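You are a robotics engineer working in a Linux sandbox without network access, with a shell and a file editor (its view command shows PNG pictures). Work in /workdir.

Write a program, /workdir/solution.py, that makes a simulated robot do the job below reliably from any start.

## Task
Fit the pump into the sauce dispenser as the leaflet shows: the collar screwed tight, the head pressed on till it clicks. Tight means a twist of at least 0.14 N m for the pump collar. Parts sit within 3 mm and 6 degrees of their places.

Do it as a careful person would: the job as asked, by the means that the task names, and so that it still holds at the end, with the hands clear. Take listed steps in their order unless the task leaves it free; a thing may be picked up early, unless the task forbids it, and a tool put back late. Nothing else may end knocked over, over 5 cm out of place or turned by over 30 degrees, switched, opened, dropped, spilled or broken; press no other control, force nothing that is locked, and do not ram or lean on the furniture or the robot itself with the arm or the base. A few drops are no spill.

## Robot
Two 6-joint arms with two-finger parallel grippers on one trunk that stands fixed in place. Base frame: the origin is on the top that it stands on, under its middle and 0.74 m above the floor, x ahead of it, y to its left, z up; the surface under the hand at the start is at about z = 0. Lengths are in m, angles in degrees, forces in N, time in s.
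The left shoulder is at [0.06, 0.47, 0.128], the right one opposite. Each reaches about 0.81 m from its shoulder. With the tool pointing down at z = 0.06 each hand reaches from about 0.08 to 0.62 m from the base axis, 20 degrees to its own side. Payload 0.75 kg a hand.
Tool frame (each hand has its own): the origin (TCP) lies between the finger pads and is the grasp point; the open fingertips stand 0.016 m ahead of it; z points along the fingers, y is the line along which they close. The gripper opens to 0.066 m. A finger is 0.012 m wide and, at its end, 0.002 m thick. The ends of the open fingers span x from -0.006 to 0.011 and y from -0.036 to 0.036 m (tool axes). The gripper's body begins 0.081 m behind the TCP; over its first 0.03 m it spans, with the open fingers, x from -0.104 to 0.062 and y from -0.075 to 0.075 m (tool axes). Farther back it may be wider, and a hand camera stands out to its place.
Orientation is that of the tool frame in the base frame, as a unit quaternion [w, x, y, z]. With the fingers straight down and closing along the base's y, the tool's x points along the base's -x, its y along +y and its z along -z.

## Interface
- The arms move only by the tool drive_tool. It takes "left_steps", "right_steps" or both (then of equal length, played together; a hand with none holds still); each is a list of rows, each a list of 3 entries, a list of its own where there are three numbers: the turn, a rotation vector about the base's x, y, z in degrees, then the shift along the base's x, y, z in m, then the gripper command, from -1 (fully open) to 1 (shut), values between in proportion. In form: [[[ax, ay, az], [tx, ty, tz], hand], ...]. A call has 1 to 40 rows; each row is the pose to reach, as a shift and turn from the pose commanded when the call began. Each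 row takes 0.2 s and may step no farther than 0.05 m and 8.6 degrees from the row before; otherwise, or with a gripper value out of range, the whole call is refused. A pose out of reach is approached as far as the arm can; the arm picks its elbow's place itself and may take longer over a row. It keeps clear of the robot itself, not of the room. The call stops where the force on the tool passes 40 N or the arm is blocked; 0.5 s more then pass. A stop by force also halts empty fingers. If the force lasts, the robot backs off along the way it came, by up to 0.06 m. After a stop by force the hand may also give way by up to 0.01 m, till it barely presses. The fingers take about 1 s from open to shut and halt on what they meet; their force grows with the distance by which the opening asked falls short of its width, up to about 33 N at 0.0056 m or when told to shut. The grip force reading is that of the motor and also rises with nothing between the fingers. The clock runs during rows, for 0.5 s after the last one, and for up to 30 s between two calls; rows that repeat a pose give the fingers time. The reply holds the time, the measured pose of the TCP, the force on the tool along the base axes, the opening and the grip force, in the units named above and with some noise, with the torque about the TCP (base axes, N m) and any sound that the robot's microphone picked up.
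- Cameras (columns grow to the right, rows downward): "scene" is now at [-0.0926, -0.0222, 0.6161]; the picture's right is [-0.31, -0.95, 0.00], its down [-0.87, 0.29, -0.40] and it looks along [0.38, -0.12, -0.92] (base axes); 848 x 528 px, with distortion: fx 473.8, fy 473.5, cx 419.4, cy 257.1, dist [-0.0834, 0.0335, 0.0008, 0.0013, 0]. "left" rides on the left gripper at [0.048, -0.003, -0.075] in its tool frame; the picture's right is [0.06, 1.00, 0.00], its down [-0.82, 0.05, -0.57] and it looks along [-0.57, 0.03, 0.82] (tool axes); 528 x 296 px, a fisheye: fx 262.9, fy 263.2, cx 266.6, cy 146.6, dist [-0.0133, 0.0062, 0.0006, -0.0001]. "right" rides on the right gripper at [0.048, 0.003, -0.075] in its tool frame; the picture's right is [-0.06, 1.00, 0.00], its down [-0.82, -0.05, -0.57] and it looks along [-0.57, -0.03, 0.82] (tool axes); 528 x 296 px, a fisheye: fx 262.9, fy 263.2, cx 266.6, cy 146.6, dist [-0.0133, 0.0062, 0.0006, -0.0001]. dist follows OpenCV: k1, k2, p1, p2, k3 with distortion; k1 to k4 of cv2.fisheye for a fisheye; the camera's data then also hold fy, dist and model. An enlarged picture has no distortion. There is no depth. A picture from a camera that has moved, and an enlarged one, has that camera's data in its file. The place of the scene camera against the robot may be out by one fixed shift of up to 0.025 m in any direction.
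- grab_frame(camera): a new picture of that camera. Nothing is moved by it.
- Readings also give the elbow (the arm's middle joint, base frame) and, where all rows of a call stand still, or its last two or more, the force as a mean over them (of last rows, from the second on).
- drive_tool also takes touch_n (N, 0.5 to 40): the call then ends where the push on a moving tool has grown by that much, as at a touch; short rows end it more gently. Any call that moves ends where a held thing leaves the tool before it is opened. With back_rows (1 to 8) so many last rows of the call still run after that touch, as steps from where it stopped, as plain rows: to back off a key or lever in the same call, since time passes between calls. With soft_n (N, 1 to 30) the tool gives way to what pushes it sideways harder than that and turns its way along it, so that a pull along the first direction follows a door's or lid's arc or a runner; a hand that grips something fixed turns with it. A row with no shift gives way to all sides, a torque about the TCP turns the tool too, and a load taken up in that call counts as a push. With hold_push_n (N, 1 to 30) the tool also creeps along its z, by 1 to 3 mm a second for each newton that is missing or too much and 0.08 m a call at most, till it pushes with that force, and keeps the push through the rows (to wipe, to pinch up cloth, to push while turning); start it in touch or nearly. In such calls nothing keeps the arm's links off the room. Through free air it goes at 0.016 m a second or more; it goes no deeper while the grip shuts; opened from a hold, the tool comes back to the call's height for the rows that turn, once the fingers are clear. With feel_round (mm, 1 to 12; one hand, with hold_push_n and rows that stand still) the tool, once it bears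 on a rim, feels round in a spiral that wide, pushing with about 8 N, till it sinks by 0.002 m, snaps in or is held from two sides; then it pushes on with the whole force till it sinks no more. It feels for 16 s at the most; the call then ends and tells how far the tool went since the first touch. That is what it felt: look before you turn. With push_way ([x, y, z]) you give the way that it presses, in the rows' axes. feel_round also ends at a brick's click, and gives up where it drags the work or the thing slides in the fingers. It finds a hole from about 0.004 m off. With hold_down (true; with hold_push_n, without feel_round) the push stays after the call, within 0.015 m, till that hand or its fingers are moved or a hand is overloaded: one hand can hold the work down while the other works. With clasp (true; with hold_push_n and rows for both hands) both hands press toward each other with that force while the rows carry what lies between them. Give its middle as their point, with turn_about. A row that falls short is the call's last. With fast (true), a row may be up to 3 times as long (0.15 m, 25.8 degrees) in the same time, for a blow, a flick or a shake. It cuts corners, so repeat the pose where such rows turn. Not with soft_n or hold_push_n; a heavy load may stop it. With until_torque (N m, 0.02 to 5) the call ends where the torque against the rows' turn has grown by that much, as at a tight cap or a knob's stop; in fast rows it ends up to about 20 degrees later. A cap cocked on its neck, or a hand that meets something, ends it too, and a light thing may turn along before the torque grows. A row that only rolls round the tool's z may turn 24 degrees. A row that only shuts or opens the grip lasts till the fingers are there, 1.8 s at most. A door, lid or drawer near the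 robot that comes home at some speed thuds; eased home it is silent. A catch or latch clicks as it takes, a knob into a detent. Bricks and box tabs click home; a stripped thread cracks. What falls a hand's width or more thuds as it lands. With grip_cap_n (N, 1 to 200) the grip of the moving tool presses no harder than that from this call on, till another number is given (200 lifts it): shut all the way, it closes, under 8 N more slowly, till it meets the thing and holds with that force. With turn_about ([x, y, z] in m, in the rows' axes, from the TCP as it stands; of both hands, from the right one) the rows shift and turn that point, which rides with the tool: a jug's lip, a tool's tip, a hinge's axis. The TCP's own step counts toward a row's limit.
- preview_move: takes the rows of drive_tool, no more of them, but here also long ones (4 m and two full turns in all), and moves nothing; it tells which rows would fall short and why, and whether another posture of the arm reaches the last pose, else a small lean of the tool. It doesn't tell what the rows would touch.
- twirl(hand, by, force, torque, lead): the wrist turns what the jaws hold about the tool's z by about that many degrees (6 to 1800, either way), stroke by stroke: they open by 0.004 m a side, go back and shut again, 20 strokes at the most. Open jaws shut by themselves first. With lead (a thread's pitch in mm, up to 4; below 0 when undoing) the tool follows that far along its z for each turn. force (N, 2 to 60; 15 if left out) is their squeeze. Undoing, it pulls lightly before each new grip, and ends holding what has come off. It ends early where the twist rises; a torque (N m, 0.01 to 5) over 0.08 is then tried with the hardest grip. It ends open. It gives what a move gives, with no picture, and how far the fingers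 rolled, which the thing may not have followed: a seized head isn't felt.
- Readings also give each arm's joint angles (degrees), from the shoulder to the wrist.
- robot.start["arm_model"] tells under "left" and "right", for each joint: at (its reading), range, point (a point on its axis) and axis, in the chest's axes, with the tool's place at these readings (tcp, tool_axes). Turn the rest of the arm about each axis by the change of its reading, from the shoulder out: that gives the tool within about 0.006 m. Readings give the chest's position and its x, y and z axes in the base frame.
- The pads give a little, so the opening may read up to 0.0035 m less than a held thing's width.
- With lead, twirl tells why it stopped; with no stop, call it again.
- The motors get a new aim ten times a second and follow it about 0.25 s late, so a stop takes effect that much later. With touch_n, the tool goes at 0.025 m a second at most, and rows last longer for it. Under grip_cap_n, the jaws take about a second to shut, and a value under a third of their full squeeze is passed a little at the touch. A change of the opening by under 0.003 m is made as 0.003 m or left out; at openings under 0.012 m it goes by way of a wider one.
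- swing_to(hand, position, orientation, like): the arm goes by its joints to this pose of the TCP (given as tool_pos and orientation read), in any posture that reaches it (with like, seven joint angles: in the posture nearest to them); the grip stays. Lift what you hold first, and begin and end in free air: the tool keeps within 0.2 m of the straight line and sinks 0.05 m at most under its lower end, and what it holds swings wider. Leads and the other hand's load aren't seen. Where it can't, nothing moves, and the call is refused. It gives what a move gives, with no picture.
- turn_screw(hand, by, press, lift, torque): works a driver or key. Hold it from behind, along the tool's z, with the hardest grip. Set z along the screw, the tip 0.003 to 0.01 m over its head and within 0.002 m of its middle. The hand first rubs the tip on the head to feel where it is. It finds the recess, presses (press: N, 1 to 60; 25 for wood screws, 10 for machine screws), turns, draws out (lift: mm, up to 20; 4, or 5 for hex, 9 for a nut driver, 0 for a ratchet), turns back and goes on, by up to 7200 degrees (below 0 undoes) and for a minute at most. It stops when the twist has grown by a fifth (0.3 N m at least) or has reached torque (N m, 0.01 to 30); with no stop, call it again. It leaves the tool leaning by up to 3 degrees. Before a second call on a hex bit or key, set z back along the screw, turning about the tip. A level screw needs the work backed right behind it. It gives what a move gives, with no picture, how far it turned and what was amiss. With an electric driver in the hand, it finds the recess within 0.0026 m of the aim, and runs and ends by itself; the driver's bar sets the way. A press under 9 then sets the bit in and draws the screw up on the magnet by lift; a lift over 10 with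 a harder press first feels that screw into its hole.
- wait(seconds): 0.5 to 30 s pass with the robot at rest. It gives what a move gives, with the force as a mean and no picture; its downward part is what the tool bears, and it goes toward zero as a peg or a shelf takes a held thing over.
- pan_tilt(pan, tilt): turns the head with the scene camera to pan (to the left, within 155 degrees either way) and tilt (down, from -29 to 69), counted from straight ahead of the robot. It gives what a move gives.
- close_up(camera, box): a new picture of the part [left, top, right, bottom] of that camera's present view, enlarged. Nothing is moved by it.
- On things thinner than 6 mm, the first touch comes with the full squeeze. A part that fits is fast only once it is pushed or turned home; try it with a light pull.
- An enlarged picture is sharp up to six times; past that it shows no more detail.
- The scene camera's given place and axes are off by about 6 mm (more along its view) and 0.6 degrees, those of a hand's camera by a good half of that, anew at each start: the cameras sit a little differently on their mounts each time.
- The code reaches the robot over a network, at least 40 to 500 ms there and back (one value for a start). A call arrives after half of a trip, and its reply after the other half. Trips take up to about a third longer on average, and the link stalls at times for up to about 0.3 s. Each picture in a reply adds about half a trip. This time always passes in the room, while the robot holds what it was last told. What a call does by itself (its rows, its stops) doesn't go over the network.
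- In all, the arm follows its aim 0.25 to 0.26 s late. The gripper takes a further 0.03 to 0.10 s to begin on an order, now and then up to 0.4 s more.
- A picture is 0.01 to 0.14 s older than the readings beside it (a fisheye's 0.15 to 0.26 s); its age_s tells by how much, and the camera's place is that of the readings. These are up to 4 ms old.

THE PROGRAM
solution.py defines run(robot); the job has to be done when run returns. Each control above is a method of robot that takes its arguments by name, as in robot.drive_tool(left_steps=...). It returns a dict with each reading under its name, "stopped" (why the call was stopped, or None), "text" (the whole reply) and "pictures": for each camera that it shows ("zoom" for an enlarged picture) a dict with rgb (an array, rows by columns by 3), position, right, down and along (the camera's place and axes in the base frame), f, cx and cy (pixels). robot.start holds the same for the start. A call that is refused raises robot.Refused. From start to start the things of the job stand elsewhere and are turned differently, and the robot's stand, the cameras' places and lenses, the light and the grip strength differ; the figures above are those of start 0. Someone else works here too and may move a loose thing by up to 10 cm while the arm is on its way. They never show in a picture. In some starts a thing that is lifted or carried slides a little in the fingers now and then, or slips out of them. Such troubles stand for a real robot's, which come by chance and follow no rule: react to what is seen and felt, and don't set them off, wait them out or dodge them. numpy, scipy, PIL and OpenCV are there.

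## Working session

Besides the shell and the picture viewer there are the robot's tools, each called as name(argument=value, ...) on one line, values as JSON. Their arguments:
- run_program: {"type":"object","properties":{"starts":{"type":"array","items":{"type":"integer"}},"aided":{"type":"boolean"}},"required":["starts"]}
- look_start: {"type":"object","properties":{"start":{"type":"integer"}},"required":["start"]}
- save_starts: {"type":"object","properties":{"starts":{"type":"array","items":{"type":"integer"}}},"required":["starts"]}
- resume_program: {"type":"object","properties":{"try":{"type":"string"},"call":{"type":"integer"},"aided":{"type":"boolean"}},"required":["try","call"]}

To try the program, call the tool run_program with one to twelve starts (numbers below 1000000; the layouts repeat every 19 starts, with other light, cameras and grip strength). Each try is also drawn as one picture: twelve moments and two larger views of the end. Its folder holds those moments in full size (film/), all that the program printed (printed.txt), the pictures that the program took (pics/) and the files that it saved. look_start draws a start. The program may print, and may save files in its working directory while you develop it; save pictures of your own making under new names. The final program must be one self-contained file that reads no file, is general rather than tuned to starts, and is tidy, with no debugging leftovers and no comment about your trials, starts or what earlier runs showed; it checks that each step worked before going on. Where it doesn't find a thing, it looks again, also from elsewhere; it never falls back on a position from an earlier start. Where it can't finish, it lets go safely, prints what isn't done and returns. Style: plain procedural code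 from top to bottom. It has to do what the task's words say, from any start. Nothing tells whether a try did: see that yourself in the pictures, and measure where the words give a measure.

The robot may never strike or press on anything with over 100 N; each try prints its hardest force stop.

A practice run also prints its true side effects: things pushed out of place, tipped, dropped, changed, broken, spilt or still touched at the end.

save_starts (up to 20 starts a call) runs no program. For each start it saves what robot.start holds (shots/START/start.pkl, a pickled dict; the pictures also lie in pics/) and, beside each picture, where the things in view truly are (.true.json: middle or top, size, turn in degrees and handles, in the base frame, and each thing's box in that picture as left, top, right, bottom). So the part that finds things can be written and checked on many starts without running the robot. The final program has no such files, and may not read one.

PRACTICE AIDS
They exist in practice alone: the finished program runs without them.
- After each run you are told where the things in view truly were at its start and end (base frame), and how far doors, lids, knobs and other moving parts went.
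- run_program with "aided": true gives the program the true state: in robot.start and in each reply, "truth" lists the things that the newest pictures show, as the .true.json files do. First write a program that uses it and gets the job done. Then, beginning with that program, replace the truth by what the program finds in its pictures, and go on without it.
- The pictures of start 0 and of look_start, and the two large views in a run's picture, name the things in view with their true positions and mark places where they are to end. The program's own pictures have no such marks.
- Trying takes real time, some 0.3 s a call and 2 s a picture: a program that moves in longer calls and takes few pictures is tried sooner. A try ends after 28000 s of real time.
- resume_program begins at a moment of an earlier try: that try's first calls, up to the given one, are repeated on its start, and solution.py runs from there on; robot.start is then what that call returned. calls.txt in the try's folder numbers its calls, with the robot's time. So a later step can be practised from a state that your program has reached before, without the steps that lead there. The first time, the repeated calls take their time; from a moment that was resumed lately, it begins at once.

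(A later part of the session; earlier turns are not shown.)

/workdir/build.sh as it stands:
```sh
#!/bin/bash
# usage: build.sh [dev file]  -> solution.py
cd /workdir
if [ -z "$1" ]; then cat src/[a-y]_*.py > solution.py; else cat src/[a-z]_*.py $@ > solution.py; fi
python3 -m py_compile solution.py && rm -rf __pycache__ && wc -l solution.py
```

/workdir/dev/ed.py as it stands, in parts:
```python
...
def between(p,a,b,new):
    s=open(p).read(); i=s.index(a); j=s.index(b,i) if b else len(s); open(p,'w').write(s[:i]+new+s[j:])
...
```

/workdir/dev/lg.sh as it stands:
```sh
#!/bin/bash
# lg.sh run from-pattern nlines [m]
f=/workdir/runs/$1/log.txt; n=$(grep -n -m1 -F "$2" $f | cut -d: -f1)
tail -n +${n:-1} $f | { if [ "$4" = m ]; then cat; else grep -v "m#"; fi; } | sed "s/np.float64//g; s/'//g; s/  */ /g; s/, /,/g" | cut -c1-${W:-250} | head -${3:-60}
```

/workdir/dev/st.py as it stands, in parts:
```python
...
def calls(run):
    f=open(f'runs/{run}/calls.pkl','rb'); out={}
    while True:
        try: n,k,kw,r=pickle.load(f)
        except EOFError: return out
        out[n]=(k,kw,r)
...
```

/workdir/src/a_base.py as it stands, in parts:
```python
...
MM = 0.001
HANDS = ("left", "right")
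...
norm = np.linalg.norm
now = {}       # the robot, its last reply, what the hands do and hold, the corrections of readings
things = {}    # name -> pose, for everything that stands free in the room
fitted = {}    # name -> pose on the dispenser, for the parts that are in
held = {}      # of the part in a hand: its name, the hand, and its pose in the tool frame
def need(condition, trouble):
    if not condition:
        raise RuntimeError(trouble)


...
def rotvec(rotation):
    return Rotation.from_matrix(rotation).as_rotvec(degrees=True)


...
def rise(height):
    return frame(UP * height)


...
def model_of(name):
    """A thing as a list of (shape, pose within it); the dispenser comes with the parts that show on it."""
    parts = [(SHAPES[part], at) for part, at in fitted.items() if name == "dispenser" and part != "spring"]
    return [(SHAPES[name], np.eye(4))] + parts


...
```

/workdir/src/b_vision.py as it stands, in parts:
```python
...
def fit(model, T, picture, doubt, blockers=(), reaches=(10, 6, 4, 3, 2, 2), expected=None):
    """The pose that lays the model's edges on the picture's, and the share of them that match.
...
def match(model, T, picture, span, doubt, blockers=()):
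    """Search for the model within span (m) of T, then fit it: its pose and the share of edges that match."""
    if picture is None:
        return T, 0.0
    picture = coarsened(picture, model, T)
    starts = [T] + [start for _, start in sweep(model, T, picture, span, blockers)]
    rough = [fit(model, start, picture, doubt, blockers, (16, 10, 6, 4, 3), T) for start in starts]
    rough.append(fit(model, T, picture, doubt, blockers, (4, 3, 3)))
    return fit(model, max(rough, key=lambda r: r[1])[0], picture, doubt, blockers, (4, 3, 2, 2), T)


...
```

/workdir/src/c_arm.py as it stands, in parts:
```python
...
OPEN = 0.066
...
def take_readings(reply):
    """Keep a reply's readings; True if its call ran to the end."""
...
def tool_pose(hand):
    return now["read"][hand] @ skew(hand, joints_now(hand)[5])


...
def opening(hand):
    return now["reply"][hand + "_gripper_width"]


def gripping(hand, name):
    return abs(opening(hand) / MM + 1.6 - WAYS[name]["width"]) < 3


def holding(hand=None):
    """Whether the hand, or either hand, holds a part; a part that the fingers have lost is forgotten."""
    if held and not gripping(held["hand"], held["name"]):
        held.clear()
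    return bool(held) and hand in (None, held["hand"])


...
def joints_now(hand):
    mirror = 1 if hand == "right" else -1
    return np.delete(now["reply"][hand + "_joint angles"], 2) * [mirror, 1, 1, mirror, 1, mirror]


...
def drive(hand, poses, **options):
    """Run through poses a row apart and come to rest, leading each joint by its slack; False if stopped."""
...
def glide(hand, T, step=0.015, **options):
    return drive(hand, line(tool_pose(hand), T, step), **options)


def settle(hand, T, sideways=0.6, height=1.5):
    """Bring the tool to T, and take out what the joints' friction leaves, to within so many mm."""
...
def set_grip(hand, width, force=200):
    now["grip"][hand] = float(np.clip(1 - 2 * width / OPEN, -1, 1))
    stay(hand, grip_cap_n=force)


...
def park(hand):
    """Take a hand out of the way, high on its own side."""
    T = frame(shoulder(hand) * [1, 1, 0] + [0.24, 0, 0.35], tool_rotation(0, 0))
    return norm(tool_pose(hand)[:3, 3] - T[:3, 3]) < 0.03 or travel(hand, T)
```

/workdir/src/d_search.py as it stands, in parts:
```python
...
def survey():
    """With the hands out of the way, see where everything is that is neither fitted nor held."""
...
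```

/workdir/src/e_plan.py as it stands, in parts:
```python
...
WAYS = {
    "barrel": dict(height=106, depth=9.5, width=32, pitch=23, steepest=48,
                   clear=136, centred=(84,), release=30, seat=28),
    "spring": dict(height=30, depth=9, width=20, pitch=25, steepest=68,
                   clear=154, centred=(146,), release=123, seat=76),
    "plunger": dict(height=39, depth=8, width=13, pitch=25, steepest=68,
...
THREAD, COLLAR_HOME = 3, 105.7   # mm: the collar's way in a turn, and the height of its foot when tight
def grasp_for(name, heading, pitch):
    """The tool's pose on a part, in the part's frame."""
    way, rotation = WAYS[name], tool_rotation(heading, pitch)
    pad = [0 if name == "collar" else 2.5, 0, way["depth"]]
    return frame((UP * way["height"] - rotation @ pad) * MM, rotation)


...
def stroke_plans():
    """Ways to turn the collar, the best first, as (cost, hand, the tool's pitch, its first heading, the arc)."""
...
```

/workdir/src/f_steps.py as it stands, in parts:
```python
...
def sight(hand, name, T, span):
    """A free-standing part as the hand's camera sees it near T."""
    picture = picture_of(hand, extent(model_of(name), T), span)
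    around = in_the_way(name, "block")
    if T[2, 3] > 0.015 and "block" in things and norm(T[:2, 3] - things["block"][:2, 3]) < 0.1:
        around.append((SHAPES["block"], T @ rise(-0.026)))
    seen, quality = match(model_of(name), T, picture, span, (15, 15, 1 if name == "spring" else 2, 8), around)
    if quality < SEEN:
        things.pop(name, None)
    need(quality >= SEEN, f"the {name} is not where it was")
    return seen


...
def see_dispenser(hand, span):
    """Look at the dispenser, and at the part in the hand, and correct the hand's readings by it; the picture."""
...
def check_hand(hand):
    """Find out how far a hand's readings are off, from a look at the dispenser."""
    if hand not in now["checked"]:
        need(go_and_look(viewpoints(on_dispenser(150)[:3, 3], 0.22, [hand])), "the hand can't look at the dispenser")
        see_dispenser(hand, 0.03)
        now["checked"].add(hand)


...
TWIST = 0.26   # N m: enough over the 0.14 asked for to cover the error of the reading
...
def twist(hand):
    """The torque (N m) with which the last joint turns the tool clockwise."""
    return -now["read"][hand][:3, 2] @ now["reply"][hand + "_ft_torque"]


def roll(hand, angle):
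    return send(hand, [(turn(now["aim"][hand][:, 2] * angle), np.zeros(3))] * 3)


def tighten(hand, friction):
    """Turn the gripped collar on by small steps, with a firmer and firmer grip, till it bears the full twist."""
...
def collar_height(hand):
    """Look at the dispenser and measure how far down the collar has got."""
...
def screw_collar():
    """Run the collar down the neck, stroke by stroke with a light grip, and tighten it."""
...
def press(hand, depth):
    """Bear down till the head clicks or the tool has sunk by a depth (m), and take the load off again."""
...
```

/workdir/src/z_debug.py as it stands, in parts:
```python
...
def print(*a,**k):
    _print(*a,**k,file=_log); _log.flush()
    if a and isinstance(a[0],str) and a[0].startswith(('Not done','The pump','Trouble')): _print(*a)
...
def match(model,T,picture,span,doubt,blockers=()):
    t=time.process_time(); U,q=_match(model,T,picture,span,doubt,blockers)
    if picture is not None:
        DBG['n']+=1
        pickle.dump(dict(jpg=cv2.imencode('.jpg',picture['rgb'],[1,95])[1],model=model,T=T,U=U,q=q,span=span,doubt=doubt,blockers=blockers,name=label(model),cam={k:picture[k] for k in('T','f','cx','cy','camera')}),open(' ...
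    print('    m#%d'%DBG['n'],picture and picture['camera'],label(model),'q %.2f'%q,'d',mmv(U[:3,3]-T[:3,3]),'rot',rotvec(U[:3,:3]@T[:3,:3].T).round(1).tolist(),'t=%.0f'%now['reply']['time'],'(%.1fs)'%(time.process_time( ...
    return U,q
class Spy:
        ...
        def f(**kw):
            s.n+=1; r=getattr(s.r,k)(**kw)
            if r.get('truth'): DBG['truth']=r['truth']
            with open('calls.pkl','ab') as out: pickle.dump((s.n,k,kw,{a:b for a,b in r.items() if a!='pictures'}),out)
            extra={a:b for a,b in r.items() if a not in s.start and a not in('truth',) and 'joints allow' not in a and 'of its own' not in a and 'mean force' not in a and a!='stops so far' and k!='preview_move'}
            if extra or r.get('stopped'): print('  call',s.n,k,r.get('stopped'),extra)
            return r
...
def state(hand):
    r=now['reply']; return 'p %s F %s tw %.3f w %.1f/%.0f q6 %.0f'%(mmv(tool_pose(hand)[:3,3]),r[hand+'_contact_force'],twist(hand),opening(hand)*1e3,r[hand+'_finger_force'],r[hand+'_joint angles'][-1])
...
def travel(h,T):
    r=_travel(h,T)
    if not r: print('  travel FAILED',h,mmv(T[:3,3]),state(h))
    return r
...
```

```bash
cd /workdir && python3 -m dev.ov 3 420 037_start72 36-44 && W=200 dev/lg.sh 037_start72 "take ['spring']" 30 m
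```

```text
> take [spring] call 80 t=86 real=260
 < within_reach [left] True
 < best_grip [spring] (left,24,[-47.0,2.0,124.0,-15.0,32.0,25.0])
> check_hand [left] call 81 t=86 real=263
 m#36 left spri q 0.54 d [-0.1,-0.0,-2.6] rot [0.0,0.1,-0.0] t=96 (0.5s)
 m#37 left spri q 0.49 d [-0.0,-0.8,0.4] rot [0.1,0.2,-0.0] t=99 (0.2s)
 m#38 left spri q 0.46 d [0.0,-0.3,0.9] rot [-0.0,0.4,0.0] t=105 (0.2s)
 < close_in [spring,left] err [-1.4,1.0,-1.9] [0.3 0.1 0.1] p [302.5,162.3,61.7] F [2.9,-2.7,5.3] tw -0.045 w 18.5/33 q6 -25
 m#39 left spri q 0.47 d [-0.7,0.1,0.1] rot [0.4,-0.6,-0.0] t=109 (0.1s)
 m#40 left spri q 0.43 d [-0.1,-0.1,-0.5] rot [0.5,0.4,0.0] t=112 (0.2s)
 m#41 left disp+barr q 0.71 d [-0.4,1.1,0.4] rot [0.1,0.1,-0.0] t=112 (0.6s)
 < see_dispenser [left,0.025] rel [42.0,14.0,157.4] tilt [-0.7 0. ] yaw -14.9 skew [-0.1,-0.5,2.0] [0.3 0.2 7.2] p [223.9,10.0,194.9] F [-3.5,10.9,-4.4] tw -0.025 w 18.5/33 q6 -1
 m#42 left spri q 0.47 d [0.1,-0.2,-0.2] rot [0.2,0.0,0.0] t=119 (0.2s)
 m#43 left disp+barr q 0.62 d [0.1,-0.8,-0.2] rot [-0.3,-0.0,-0.1] t=119 (0.4s)
 < see_dispenser [left,0.005] rel [-0.0,-0.2,145.8] tilt [-0.8 -0.1] yaw -15.1 skew [-0.4,-0.6,1.8] [0.3 0.5 7.2] p [236.6,-32.1,183.4] F [0.1,0.6,-6.2] tw -0.020 w 18.5/33 q6 -1
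> sink [spring,345] call 106 t=119 real=335
 < bear_down [left,(0.005)] p [238.6,-31.2,178.3] F [6.4,-15.2,1.5] tw 0.043 w 18.5/33 q6 -2 lean [ 5.3 -23.7]
 < bear_down [left,(0.005)] p [236.9,-30.3,170.6] F [-2.6,4.1,-1.6] tw -0.020 w 18.5/33 q6 -2 lean [ 5.4 -23.7]
 < bear_down [left,(0.005)] p [236.2,-30.6,166.0] F [0.4,-1.7,4.8] tw -0.067 w 18.5/33 q6 -1 lean [ 5.4 -23.7]
 < bear_down [left,(0.005)] p [235.6,-31.2,159.1] F [0.6,-2.4,4.9] tw -0.086 w 18.5/33 q6 -2 lean [ 5.2 -23.8]
 < lower [left] err [-0.8,0.4,-1.6] p [235.6,-31.2,159.1] F [0.6,-2.4,4.9] tw -0.086 w 18.5/33 q6 -2
 m#44 left spri q 0.46 d [0.3,-1.0,-1.8] rot [1.3,0.4,-0.0] t=125 (0.1s)
 m#45 left disp+barr q 0.64 d [0.1,0.1,0.1] rot [0.3,-0.1,0.1] t=125 (0.3s)
 < see_dispenser [left,0.005] rel [-0.2,0.4,119.5] tilt [-0.8 -0.7] yaw -15.2 skew [0.0,-0.2,1.7] [0.5 0.3 7.2] p [235.8,-30.6,158.9] F [0.6,-2.4,4.9] tw -0.086 w 18.5/33 q6 -2
> let_go [left,spring] call 111 t=125 real=358
> inspect [spring,False] call 114 t=130 real=370
 m#46 left disp+barr q 0.71 d [-0.3,0.4,-0.7] rot [-0.2,0.3,0.2] t=131 (0.6s)
 < see_dispenser [left,0.03] skew [-1.0,-1.6,1.2] [0.2 0.4 7.5] p [231.7,-11.4,226.0] F [-5.4,15.1,-7.4] tw -0.004 w 66.0/0 q6 2
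 m#47 left spri q 0.40 d [0.1,0.1,-1.7] rot [-0.2,0.1,0.0] t=131 (0.1s)
 < see_part [left,spring] (rel [0.1,-0.1,74.3] tilt [ 0.2 -0.1] yaw 0.0,None)
```

View /workdir/pics/m.png

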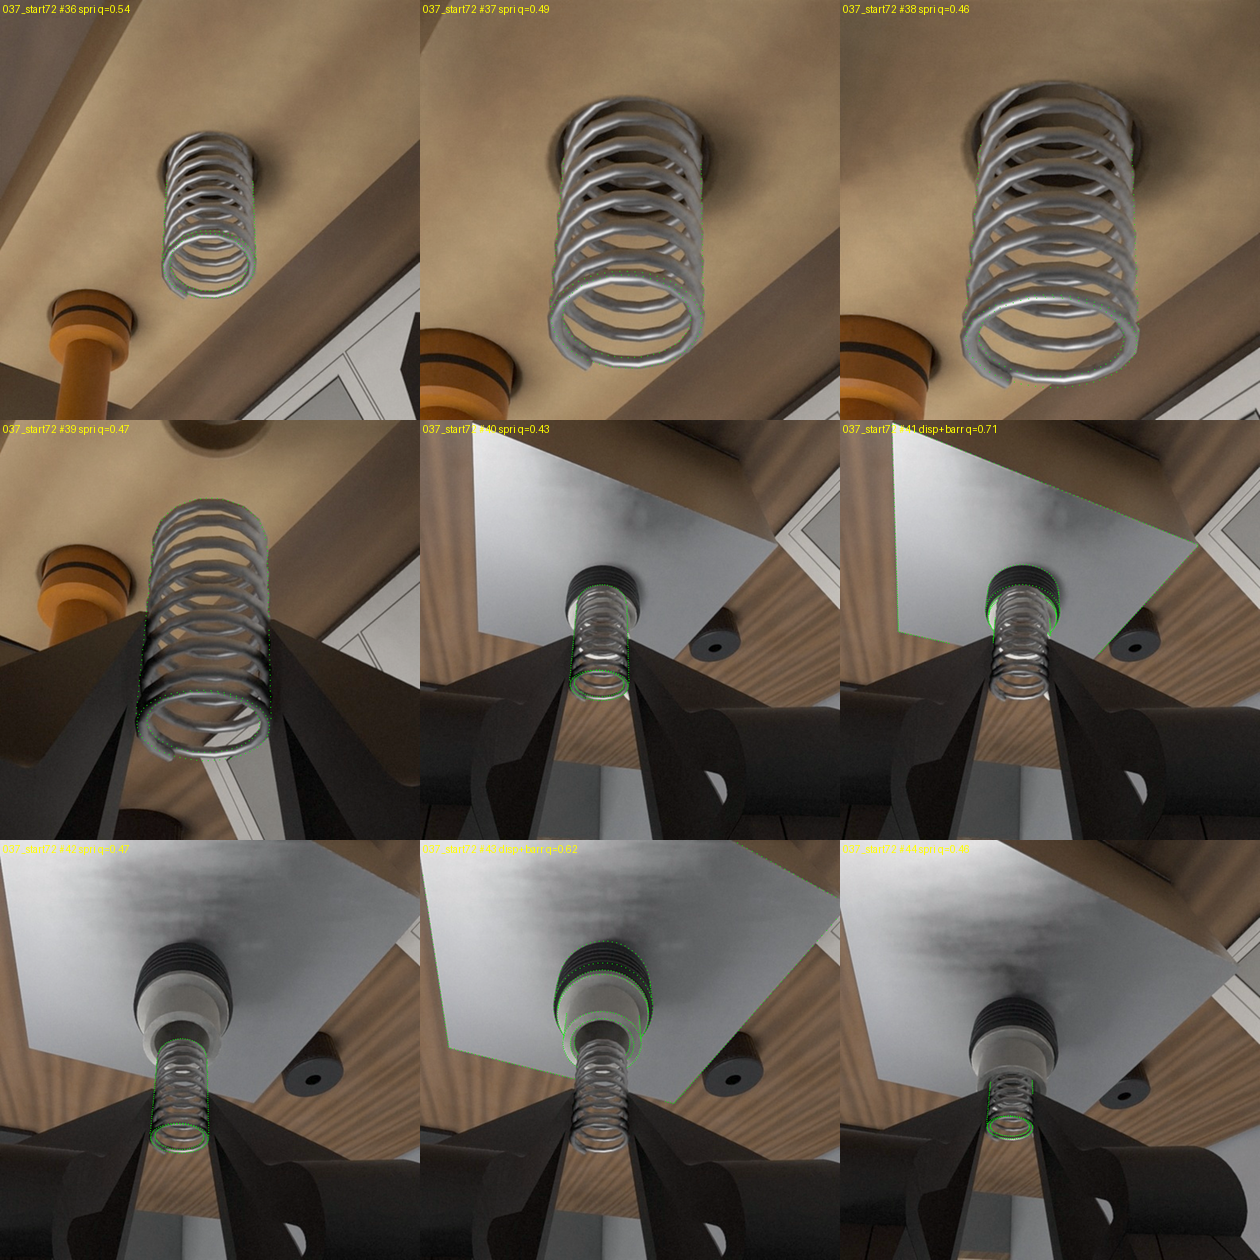

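```bash
cd /workdir && python3 - <<'EOF'
from dev.ed import *
sub(B,'''    return fit(model, max(rough, key=lambda r: r[1])[0], picture, doubt, blockers, (4, 3, 2, 2), T)
''','''    best, _ = max(rough, key=lambda found: found[1] - 0.03 * (norm(found[0][:3, 3] - T[:3, 3]) / span) ** 2)
    return fit(model, best, picture, doubt, blockers, (4, 3, 2, 2), T)
''')
sub(F,'''    seen, quality = match(model_of(name), T, picture, span, (15, 15, 1 if name == "spring" else 2, 8), around)
''','''    doubt = (0.6 * span / MM, 0.6 * span / MM, 1 if name == "spring" else 2, 8)
    seen, quality = match(model_of(name), T, picture, span, doubt, around)
''')
sub(C,'''    return abs(opening(hand) / MM + 1.6 - WAYS[name]["width"]) < 3
''','''    return abs(opening(hand) / MM + 1.2 - WAYS[name]["width"]) < 1.8
''')
sub(C,'''    if held and not gripping(held["hand"], held["name"]):''','''    if held and opening(held["hand"]) < 0.004:''')
EOF
cat dev/off.py; grep -h "< roll" runs/037*/log.txt | sed 's/.* w \([0-9.]*\)\/\([0-9]*\).*/\1 \2/' | sort -n | uniq -c | tr '\n' ';' | sed 's/  */ /g'
cat > dev/re3.py <<'EOF'
from dev.ov import *
import sys,os
from multiprocessing import Pool
def one(a):
    run,n=a; d,p=rec(run,n)
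    doubt=d['doubt']
    if d['cam']['camera']!='scene' and doubt[:2]==(15,15) and d['name'][:4]!='disp': doubt=(600*d['span'],)*2+doubt[2:]
    U,q=match(d['model'],d['T'],p,d['span'],doubt,d['blockers'])
    return run,n,d['name'],d['cam']['camera'],d['span'],d['q'],q,np.linalg.norm(U[:3,3]-d['U'][:3,3])*1e3,np.linalg.norm(U[:3,3]-d['T'][:3,3])*1e3,np.linalg.norm(d['U'][:3,3]-d['T'][:3,3])*1e3
jobs=[(run,int(f[-7:-4])) for run in sorted(os.listdir('runs')) if run[:3] in sys.argv[1:] for f in sorted(glob.glob(f'runs/{run}/ov_*.pkl'))]
cv2.setNumThreads(1)
with Pool(2) as P_: R=P_.map(one,jobs,20)
print(len(R))
for r in R:
    if (r[7]>2.0 or abs(r[5]-r[6])>0.07) and max(r[5],r[6])>0.3: print('%s #%d %s %s span %.3f q %.2f -> %.2f  change %.1f  shift new %.1f old %.1f'%r)
EOF
OMP_NUM_THREADS=1 timeout 570 python3 -m dev.re3 037
```

```text
import pickle,json,sys,time
import numpy as np
def load_core(extra=''):
    import glob
    ns={}; exec(compile(''.join(open(f).read() for f in sorted(glob.glob('src/[a-y]_*.py')))+extra,'core','exec'),ns); return ns
class Fake:
    def __init__(s,start): s.start=start
def truths(s):
    T={}
    for c in ['scene','left','right']:
        for t in json.load(open(f'shots/{s}/pics/000_{c}.true.json'))['things']: T[t['name'].split()[-1]]=t
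    return T
def setup(ns,s,fill=True):
    d=pickle.load(open(f'shots/{s}/start.pkl','rb')); now=ns['now']; now.clear(); ns['things'].clear(); ns['fitted'].clear()
    now.update(robot=Fake(d),reply=d,grip={'left':-1,'right':-1},read={},skew={'left':np.eye(3),'right':np.eye(3)}); ns['take_readings'](d)
    out={}
    for n,t in truths(s).items():
        T=ns['frame']([*t['centre'][:2],t['foot_top_z'][0]],ns['rz'](t['yaw']))
        out[n]=T@ns['frame']([0,0.0275,0]) if n=='head' else T
    if 'block' not in out: out['block']=ns['rise'](-0.026)@out['spring']
    if fill: ns['things'].update(out)
    return out
 1 47.3 10; 1 47.4 10; 1 47.8 10; 1 49.6 10; 1 49.6 11; 6 51.5 10; 5 51.5 12; 1 51.5 16; 2 51.5 9; 3 51.6 10; 1 51.6 11; 1 51.6 9; 2 51.7 10; 6 52.0 10; 1 52.0 9; 5 52.3 10; 3 52.4 10; 9 65.5 0; 3 65.6 0; 6 65.7 0; 7 65.8 0; 11 65.9 0; 12 66.0 0; 3 66.1 0;1567
037_start63 #46 spri right span 0.015 q 0.40 -> 0.42  change 2.9  shift new 2.4 old 5.3
037_start70 #58 spri right span 0.006 q 0.42 -> 0.55  change 0.7  shift new 2.3 old 1.5
037_start71 #37 spri left span 0.005 q 0.48 -> 0.38  change 15.7  shift new 0.7 old 16.4
037_start71 #41 spri left span 0.005 q 0.43 -> 0.45  change 3.3  shift new 0.5 old 3.7
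037_start71 #61 spri right span 0.025 q 0.50 -> 0.50  change 3.0  shift new 10.7 old 7.7
037_start72 #131 disp+barr+plun+coll right span 0.005 q 0.55 -> 0.54  change 2.1  shift new 2.4 old 4.4
```

```bash
cd /workdir && grep "< roll" runs/037*/log.txt | grep -E " w 4[0-9]\." | cut -c1-170; cat > dev/re4.py <<'EOF'
from dev.st import *
import os
for run in sorted(os.listdir('runs')):
    if run[:3] not in sys.argv[1:]: continue
    C=calls(run); out=[]; armed=None
    for n,(k,kw,r) in C.items():
        if k=='drive_tool':
            h='left' if 'left_steps' in kw else 'right'
            if kw.get('grip_cap_n')==8: out.append('%.1f'%(r[h+'_gripper_width']*1e3))
            if 'until_torque' in kw: out[-1]+='>%.1f'%(r[h+'_gripper_width']*1e3)
    print(run,' '.join(out))
EOF
python3 -m dev.re4 037
```

```text
runs/037_start64/log.txt:  < roll ['left', 1.5] p [381.4, 38.5, 130.7] F [9.3, -11.3, 3.9] tw 0.155 w 47.8/10 q6 -106
runs/037_start64/log.txt:  < roll ['left', 1.5] p [382.1, 38.2, 130.7] F [10.7, -14.0, 3.8] tw 0.209 w 47.4/10 q6 -108
runs/037_start64/log.txt:  < roll ['left', 1.5] p [382.3, 38.2, 130.7] F [-4.4, 4.0, -2.4] tw 0.312 w 47.3/10 q6 -109
runs/037_start70/log.txt:  < roll ['right', 1.5] p [387.4, -49.5, 135.9] F [-5.3, -6.4, -0.3] tw 0.141 w 49.6/10 q6 97
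runs/037_start70/log.txt:  < roll ['right', 1.5] p [387.3, -49.3, 136.0] F [-4.0, -3.5, -0.5] tw 0.286 w 49.6/11 q6 97
037_start58 51.6>51.6 52.5>52.2 52.2>51.9 52.2>52.2 52.5>52.5 51.6>51.6 52.5>51.6
037_start61 52.4>52.4>52.4 52.0>51.7>51.7 51.6>51.6>51.6 52.5>52.6
037_start63 52.6>52.3>52.3 51.5>51.5>51.5 52.3>51.9>51.9 52.6>52.6
037_start64 51.7>51.7>51.7 52.4>52.4>52.4 52.4>51.7>51.7 52.0>48.5
037_start65 52.1>52.1 52.1>52.1 52.4>52.4 52.4>52.4 52.4>52.4 52.4>52.4 52.1>52.1 51.8>52.1
037_start69 51.7>51.6>51.6 52.5>52.5>52.5 52.6>52.3>52.3 51.6>51.7
037_start70 52.7>52.0>51.9 51.8>51.7>51.7 52.2>52.1>52.1 52.5>50.0
037_start71 
037_start72 51.9>51.7>51.7 52.4>52.0>52.0 52.4>52.4>52.4 52.2>51.7
037_start73 52.5>52.5>52.5 51.7>51.5>51.5 52.0>51.7>51.7 52.5>52.2
037_start74 52.2>52.5>52.5 52.5>52.5>52.5 52.0>51.7>51.7 51.7>52.0
037_start75 52.4>52.4>52.4 52.7>51.8>51.8 51.8>51.8>51.8 52.4>51.8
```

```bash
cd /workdir && for r in 037_start64 037_start70 037_start69; do grep -v "m#" runs/$r/log.txt | sed -n '/> screw_collar/,/> fit_head/p' | sed "s/np.float64//g; s/'//g; s/  */ /g; s/, /,/g" | cut -c1-230 | grep -v attempt | (head -3 | cut -c1-140; true) ; grep -v "m#" runs/$r/log.txt | sed -n '/> screw_collar/,/> fit_head/p' | sed "s/np.float64//g; s/'//g; s/  */ /g; s/, /,/g" | cut -c1-230 | tail -13; echo; done
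```

```text
> screw_collar [] call 221 t=257 real=694
 < survey [] {leaflet: [583.1,296.7,0.0,-83],dispenser: [368.1,34.0,0.0,173],block: [298.4,237.5,0.0,-93],head: [297.4,-149.3,0.0,-119]}
 < stroke_plans [] [(2.5689655172413794,left,0,np.int64(640),290)]
 < see_part [left,collar] (rel [0.0,0.3,110.1] tilt [ 0. -0.3] yaw -0.0,None)
 < roll [left,3] p [367.6,33.5,138.5] F [11.4,-16.5,1.7] tw -0.003 w 66.0/0 q6 143
 < see_dispenser [left,0.006] skew [-5.3,6.3,3.1] [-3.1 0.9 -1.3] p [368.1,37.5,136.7] F [-9.5,12.3,-5.0] tw -0.016 w 65.6/0 q6 146
 < see_part [left,collar] (rel [-0.0,0.3,107.9] tilt [ 0.1 -0.3] yaw 0.0,None)
 < roll [left,3] p [368.3,32.8,136.8] F [-6.6,10.0,-3.2] tw -0.003 w 65.6/0 q6 143
 call 278 drive_tool stopped in row 37 (left hand): the torque grew by the amount asked; the commanded pose is now the measured one {stopped in row 37 (left hand): the torque grew by the amount asked; the commanded pose is now the
 < roll [left,1.5] p [381.4,38.5,130.7] F [9.3,-11.3,3.9] tw 0.155 w 47.8/10 q6 -106
 < roll [left,1.5] p [382.1,38.2,130.7] F [10.7,-14.0,3.8] tw 0.209 w 47.4/10 q6 -108
 < roll [left,1.5] p [382.3,38.2,130.7] F [-4.4,4.0,-2.4] tw 0.312 w 47.3/10 q6 -109
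 < see_dispenser [left,0.006] skew [-5.2,6.4,3.1] [-4. 1.1 -1.9] p [380.2,41.1,180.4] F [-13.0,17.4,-6.9] tw 0.045 w 66.0/0 q6 -110
 < see_part [left,collar] (rel [-0.5,-0.3,106.5] tilt [0.2 0.4] yaw 0.0,None)
 < attempt [] (True,)
> fit_head [] call 286 t=398 real=1010

> screw_collar [] call 255 t=309 real=791
 < survey [] {leaflet: [569.4,267.2,0.0,-90],dispenser: [394.2,-56.3,0.0,11],block: [343.1,193.9,0.0,113],head: [269.4,-385.8,0.0,-52]}
 < stroke_plans [] [(2.0689655172413794,right,0,np.int64(550),290)]
 < see_dispenser [right,0.006] skew [-3.6,5.6,0.8] [ 1.7 -1.1 -1.1] p [394.4,-57.6,144.2] F [-8.7,-9.9,-3.4] tw -0.020 w 65.7/0 q6 -149
 < see_part [right,collar] (rel [0.5,-0.3,110.8] tilt [-0.5 -0.1] yaw 0.0,None)
 < roll [right,3] p [395.0,-56.0,140.8] F [11.5,13.6,3.4] tw 0.022 w 65.7/0 q6 -147
 < see_dispenser [right,0.006] skew [-3.6,5.4,0.8] [ 1.6 -1.1 -1.1] p [392.9,-56.8,141.0] F [0.4,0.2,1.7] tw -0.017 w 66.0/0 q6 -149
 < see_part [right,collar] (rel [0.6,-0.3,108.6] tilt [-0.5 -0.2] yaw 0.0,None)
 < roll [right,3] p [394.9,-56.3,136.7] F [-8.9,-11.3,-2.9] tw -0.012 w 66.0/0 q6 -147
 call 314 drive_tool stopped in row 37 (right hand): the torque grew by the amount asked; the commanded pose is now the measured one {stopped in row 37 (right hand): the torque grew by the amount asked; the commanded pose is now t
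 < roll [right,1.5] p [387.4,-49.5,135.9] F [-5.3,-6.4,-0.3] tw 0.141 w 49.6/10 q6 97
 < roll [right,1.5] p [387.3,-49.3,136.0] F [-4.0,-3.5,-0.5] tw 0.286 w 49.6/11 q6 97
 < see_dispenser [right,0.006] skew [-3.7,6.3,1.0] [ 1.3 -0.6 -1.2] p [387.4,-48.4,184.5] F [-12.8,-15.9,-6.7] tw 0.030 w 65.6/0 q6 100
 < see_part [right,collar] (rel [-0.4,0.8,107.0] tilt [ 0.4 -0.6] yaw -0.0,None)
 < attempt [] (True,)
> fit_head [] call 321 t=455 real=1119

> screw_collar [] call 235 t=269 real=754
 < survey [] {leaflet: [431.8,184.1,0.0,-90],dispenser: [156.9,-83.5,0.0,87],block: [228.1,123.5,0.0,-68],head: [239.4,-203.6,0.0,-81]}
 < stroke_plans [] [(2.0689655172413794,right,0,np.int64(500),290)]
 < see_dispenser [right,0.006] skew [0.7,-5.2,3.2] [ 1.5 1.1 -2.9] p [157.1,-82.6,140.7] F [1.6,5.5,-1.2] tw 0.040 w 66.0/0 q6 -148
 < see_part [right,collar] (rel [0.3,-0.1,108.3] tilt [-0.2 0.2] yaw 0.0,None)
 < roll [right,3] p [157.2,-84.4,134.4] F [0.1,-3.5,-0.1] tw -0.002 w 66.0/0 q6 -145
 call 287 drive_tool stopped in row 34 (right hand): the torque grew by the amount asked; the commanded pose is now the measured one {stopped in row 34 (right hand): the torque grew by the amount asked; the commanded pose is now t
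 < roll [right,1.5] p [158.7,-83.4,132.2] F [0.7,0.8,-0.2] tw -0.025 w 51.5/12 q6 84
 < roll [right,1.5] p [158.8,-83.4,132.2] F [0.7,-0.1,-0.3] tw 0.223 w 51.5/12 q6 84
 < roll [right,1.5] p [158.7,-83.4,132.2] F [0.5,-0.4,0.3] tw 0.253 w 51.5/12 q6 85
 < roll [right,1.5] p [158.7,-83.4,132.2] F [-0.6,-0.8,-0.4] tw 0.251 w 51.5/12 q6 86
 < roll [right,1.5] p [158.7,-83.5,132.1] F [0.0,-0.4,-0.7] tw 0.301 w 51.5/12 q6 88
 < see_dispenser [right,0.006] skew [0.9,-4.1,4.8] [ 1.4 1.2 -2.2] p [157.9,-82.6,179.0] F [0.5,1.4,-7.1] tw -0.004 w 66.0/0 q6 90
 < see_part [right,collar] (rel [0.1,-0.2,105.1] tilt [-0.5 0.4] yaw 0.0,None)
 < attempt [] (True,)
> fit_head [] call 297 t=409 real=1080
```

```bash
cd /workdir && cat > dev/re5.py <<'EOF'
from dev.st import *
import os,glob
for run in sys.argv[1:]:
    ns_=sorted(int(f.split('_')[-1][:-4]) for f in glob.glob(f'runs/{run}/state_*.pkl'))
    C=state(run,ns_[5]); print(run)
    for n in range(ns_[4],ns_[5]):
        k,kw,r=C[n]
        if k=='drive_tool' and ('until_torque' in kw or kw.get('grip_cap_n') in (8,12,16,22) or C[n-1][1].get('grip_cap_n') in (12,) ):
            h='left' if 'left_steps' in kw else 'right'; take_readings(r)
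            T=tool_pose(h); d=(T[:3,3]-things['dispenser'][:3,3])*1e3
            print('  ',n,len(kw[h+'_steps']),{a:b for a,b in kw.items() if 'steps' not in a},'off',d.round(1),'in tool',(T[:3,:3].T@(d*[1,1,0])).round(1)[:2],'lean',np.degrees(T[:2,2]).round(1),'F',r[h+'_contact_force'],'w %.1f'%(opening(h)*1e3),'q',joints_now(h).round())
EOF
python3 -m dev.re5 037_start64 037_start70 | cut -c1-220
```

```text
037_start64
   244 2 {'grip_cap_n': 8} off [  2.8   2.3 141.3] in tool [-2.2 -2.8] lean [0.5 1.3] F [0.9, -1.3, 5.5] w 51.7 q [ -54.   37.   51.   -3.   92. -144.]
   245 40 {'until_torque': 0.12} off [  1.2   0.3 140.3] in tool [ 1.1 -0.5] lean [0.3 0.3] F [3.0, -5.7, -0.8] w 51.7 q [-54.  36.  52.  -4.  90. 137.]
   246 2 {'until_torque': 0.12} off [  1.3   0.4 140.3] in tool [ 1.1 -0.8] lean [0.3 0.4] F [1.6, -3.8, -2.0] w 51.7 q [-54.  36.  52.  -4.  90. 144.]
   256 2 {'grip_cap_n': 8} off [  1.9   2.1 140.5] in tool [-2.  -1.9] lean [0.6 1. ] F [1.0, -0.4, -1.2] w 52.4 q [ -54.   36.   52.   -3.   91. -144.]
   257 40 {'until_torque': 0.12} off [  0.4  -0.4 139.8] in tool [0.4 0.3] lean [0.6 0. ] F [-0.4, -1.4, 0.4] w 52.4 q [-54.  36.  53.  -3.  90. 137.]
   258 2 {'until_torque': 0.12} off [  0.2  -0.3 139.9] in tool [0.2 0.2] lean [0.6 0.1] F [-4.5, 4.6, -1.6] w 52.4 q [-54.  36.  53.  -3.  90. 144.]
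   267 2 {'grip_cap_n': 8} off [  0.6   1.5 138.6] in tool [-1.5 -0.6] lean [0.5 0.5] F [6.1, -8.1, 0.0] w 52.4 q [ -54.   36.   53.   -3.   90. -142.]
   268 40 {'until_torque': 0.12} off [  2.4  -0.8 136.2] in tool [2.5 0.4] lean [ 1.1 -0.3] F [4.5, -6.9, 3.2] w 51.7 q [-54.  36.  54.  -3.  88. 137.]
   269 2 {'until_torque': 0.12} off [  2.2  -1.1 136.1] in tool [2.4 0.4] lean [ 1.2 -0.2] F [11.3, -14.7, 7.3] w 51.7 q [-54.  36.  54.  -3.  88. 144.]
   277 2 {'grip_cap_n': 8} off [  0.5  -2.  136.7] in tool [ 2.  -0.5] lean [1.1 0.3] F [-5.0, 6.4, 0.3] w 52.0 q [ -54.   36.   53.   -3.   89. -143.]
   278 40 {'until_torque': 0.12} off [ 13.    4.9 130.7] in tool [13.9  0.6] lean [ 1.2 -0. ] F [-2.9, 2.8, -5.2] w 48.5 q [-53.  36.  54.  -3.  88. 106.]
   279 2 {'grip_cap_n': 12} off [ 13.1   4.6 130.7] in tool [13.9  0.9] lean [ 1.2 -0.2] F [0.2, -1.4, 0.1] w 47.8 q [-53.  36.  54.  -3.  88. 106.]
   280 3 {} off [ 13.3   4.6 130.7] in tool [14.1  0.9] lean [ 1.3 -0.1] F [9.3, -11.3, 3.9] w 47.8 q [-53.  36.  54.  -3.  88. 106.]
037_start70
   277 2 {'grip_cap_n': 8} off [  0.    0.6 140.8] in tool [ 0.2 -0.6] lean [-0.1 -0.2] F [-10.0, -12.8, -0.4] w 52.7 q [  50.   38.   49.    1.   94. -146.]
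   278 40 {'until_torque': 0.12} off [ -1.5   2.8 139.5] in tool [ 3.  -1.1] lean [1.1 0.4] F [-2.5, -3.4, -0.9] w 52.0 q [ 50.  37.  52.   1.  91. 134.]
   279 2 {'until_torque': 0.12} off [ -0.4   1.7 139.7] in tool [ 1.7 -0.4] lean [1.2 0.4] F [-4.3, -5.4, -1.5] w 51.9 q [ 50.  37.  52.   1.  91. 141.]
   291 2 {'grip_cap_n': 8} off [ -0.9   0.6 145.4] in tool [-0.6 -0.8] lean [-0.3  0.2] F [-2.9, -3.6, -0.7] w 51.8 q [  50.   38.   49.    2.   94. -146.]
   292 40 {'until_torque': 0.12} off [ -0.1   0.2 137.6] in tool [ 0.2 -0.1] lean [0.3 0.3] F [3.0, 3.9, -0.1] w 51.7 q [ 50.  37.  52.   1.  92. 133.]
   293 2 {'until_torque': 0.12} off [ -0.2   0.2 137.6] in tool [ 0.2 -0.1] lean [0.2 0.4] F [4.8, 5.5, 1.2] w 51.7 q [ 50.  37.  52.   1.  92. 141.]
   302 2 {'grip_cap_n': 8} off [  0.    0.5 137.9] in tool [ 0.2 -0.5] lean [-0.4 -0.1] F [-2.5, -1.7, -3.2] w 52.2 q [  50.   38.   50.    2.   93. -147.]
   303 40 {'until_torque': 0.12} off [ -0.2   0.4 135.5] in tool [ 0.4 -0.2] lean [-0.   0.6] F [-9.8, -10.5, -4.4] w 52.1 q [ 50.  37.  52.   2.  91. 133.]
   304 2 {'until_torque': 0.12} off [ -0.1   0.4 135.5] in tool [ 0.4 -0.1] lean [-0.1  0.5] F [-0.7, -1.6, 0.3] w 52.1 q [ 50.  37.  52.   2.  91. 141.]
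   313 2 {'grip_cap_n': 8} off [  0.8   0.8 137.4] in tool [ 1.  -0.5] lean [-0.4 -0.1] F [5.7, 8.1, 7.9] w 52.5 q [  50.   38.   50.    1.   93. -147.]
   314 40 {'until_torque': 0.12} off [ -7.5   7.6 135.8] in tool [10.6  0.1] lean [0.3 1.2] F [1.5, 1.9, 1.0] w 50.0 q [51. 37. 52.  2. 90. 97.]
   315 2 {'grip_cap_n': 12} off [ -7.5   7.5 135.8] in tool [10.6  0.1] lean [0.2 1. ] F [3.2, 5.1, 1.5] w 49.6 q [51. 37. 52.  2. 90. 97.]
   316 3 {} off [ -7.5   7.5 135.8] in tool [10.6  0. ] lean [0.2 1.1] F [-5.3, -6.4, -0.3] w 49.6 q [51. 37. 52.  2. 90. 97.]
```

```bash
cd /workdir && grep -h "< stroke_plans" runs/03[0127]*/log.txt | sed "s/np.int64//; s/.*\[(\([0-9.]\{4\}\)[0-9]*,/\1/" | sort | uniq -c; python3 -m dev.t_plan 7 8 13 14 2>&1 | tail -30 | cut -c1-200
```

```text
      2 2.06 'right', 0, (310), 290)]
      1 2.06 'right', 0, (330), 290)]
      1 2.06 'right', 0, (350), 290)]
      2 2.06 'right', 0, (420), 290)]
      2 2.06 'right', 0, (480), 290)]
      1 2.06 'right', 0, (500), 290)]
      1 2.06 'right', 0, (520), 290)]
      1 2.06 'right', 0, (550), 290)]
      2 2.06 'right', 0, (610), 290)]
      2 2.06 'right', 0, (620), 290)]
      2 2.56 'left', 0, (540), 290)]
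      2 2.56 'left', 0, (640), 290)]
      1 2.56 'right', 0, (300), 290)]
      1 2.56 'right', 0, (310), 290)]
      1 5.36 'left', 8, (470), 170)]
      1 6.11 'left', 8, (190), 140)]
      1 6.11 'left', 8, (370), 140)]
7  | barr l p24 1.8+2.5 | spri l p24 2.1+3.7 | plun l p24 0.6+2.7 | coll r p24 0.0+1.5 | turn l p0 arc290 | head r p24 1.5+1.2 2.8s
8  | barr l p24 0.0+2.5 | spri r p24 2.0+3.8 | plun l p24 0.6+2.7 | coll r p24 0.3+1.5 | turn l p8 arc150 | head r p24 1.0+1.1 3.1s
13  | barr r p24 0.0+2.5 | spri l p32 2.5+3.7 | plun l p32 0.8+2.7 | coll r p32 2.1+1.5 | turn r p0 arc290 | head r p12 2.4+1.1 2.7s
14  | barr r p24 0.0+2.5 | spri l p32 2.2+4.4 | plun l p39 0.9+2.7 | coll r p24 0.4+1.5 | turn r p0 arc290 | head r p12 0.3+1.1 3.2s
```

```bash
cd /workdir && python3 - <<'EOF'
from dev.ed import *
between(F,'def tighten(','def collar_height','''def tighten(hand, friction):
    """Turn the gripped collar on by small steps, with a firmer and firmer grip, till it bears the full twist."""
    for force in (12, 16, 22):
        set_grip(hand, 0, force)
        for _ in range(6):
            if not (roll(hand, 1.5) and gripping(hand, "collar")):
                return False
            if twist(hand) - friction > TWIST:
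                return True
    return False


''')
between(F,'def screw_collar(','def press(','''def screw_collar():
    """Run the collar down the neck, stroke by stroke with a light grip, and tighten it with a fresh grip."""
    survey()
    ways = stroke_plans()
    need(ways, "neither hand can turn the collar")
    _, hand, pitch, first, arc = ways[0]
    check_hand(hand)
    park(HANDS[hand == "left"])
    now["hand"] = hand

    def pose(angle):
        return things["dispenser"] @ fitted["collar"] @ grasp_for("collar", first - angle, pitch)

    def descent(angle):
        return rise(-THREAD * MM * angle / 360)

    set_grip(hand, OPEN)
    need(travel(hand, rise(0.05) @ pose(0)), "the hand can't get to the collar")
    see_dispenser(hand, 0.028)
    settle(hand, rise(0.035) @ pose(0), 1.5, 3)
    angles = np.linspace(3, arc, arc // 7 + 1)[1:]
    snug = False
    for _ in range(1700 // arc + 6):
        collar_height(hand)
        need(settle(hand, pose(0), 1.0), "the hand has met something")
        roll(hand, 3)
        friction = twist(hand)
        set_grip(hand, 0, 8)
        need(gripping(hand, "collar"), "the fingers have not closed on the collar")
        tight = snug and tighten(hand, friction)
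        stroke = [rise(-0.003) @ descent(angle) @ pose(angle) for angle in angles]
        stopped = not snug and not drive(hand, stroke, until_torque=0.12)
        turned = angles[np.argmin([norm(rotvec(T[:3, :3] @ tool_pose(hand)[:3, :3].T)) for T in stroke])]
        set_grip(hand, OPEN)
        if tight:
            break
        fitted["collar"] = descent(turned) @ fitted["collar"]
        snug = stopped or (not snug and fitted["collar"][2, 3] / MM < COLLAR_HOME + 0.8)
        drive(hand, [pose(angle) for angle in np.linspace(turned, 0, int(turned // 7) + 2)[1:]])
    glide(hand, rise(0.05) @ tool_pose(hand), 0.012)
    need(tight, "the collar does not come tight")
    need(abs(collar_height(hand) - COLLAR_HOME) < 2.2, "the collar has stopped short of its seat")
    fitted["collar"] = rise(COLLAR_HOME * MM)


''')
EOF
./build.sh dev/none.py
```

```text
1593 solution.py
```

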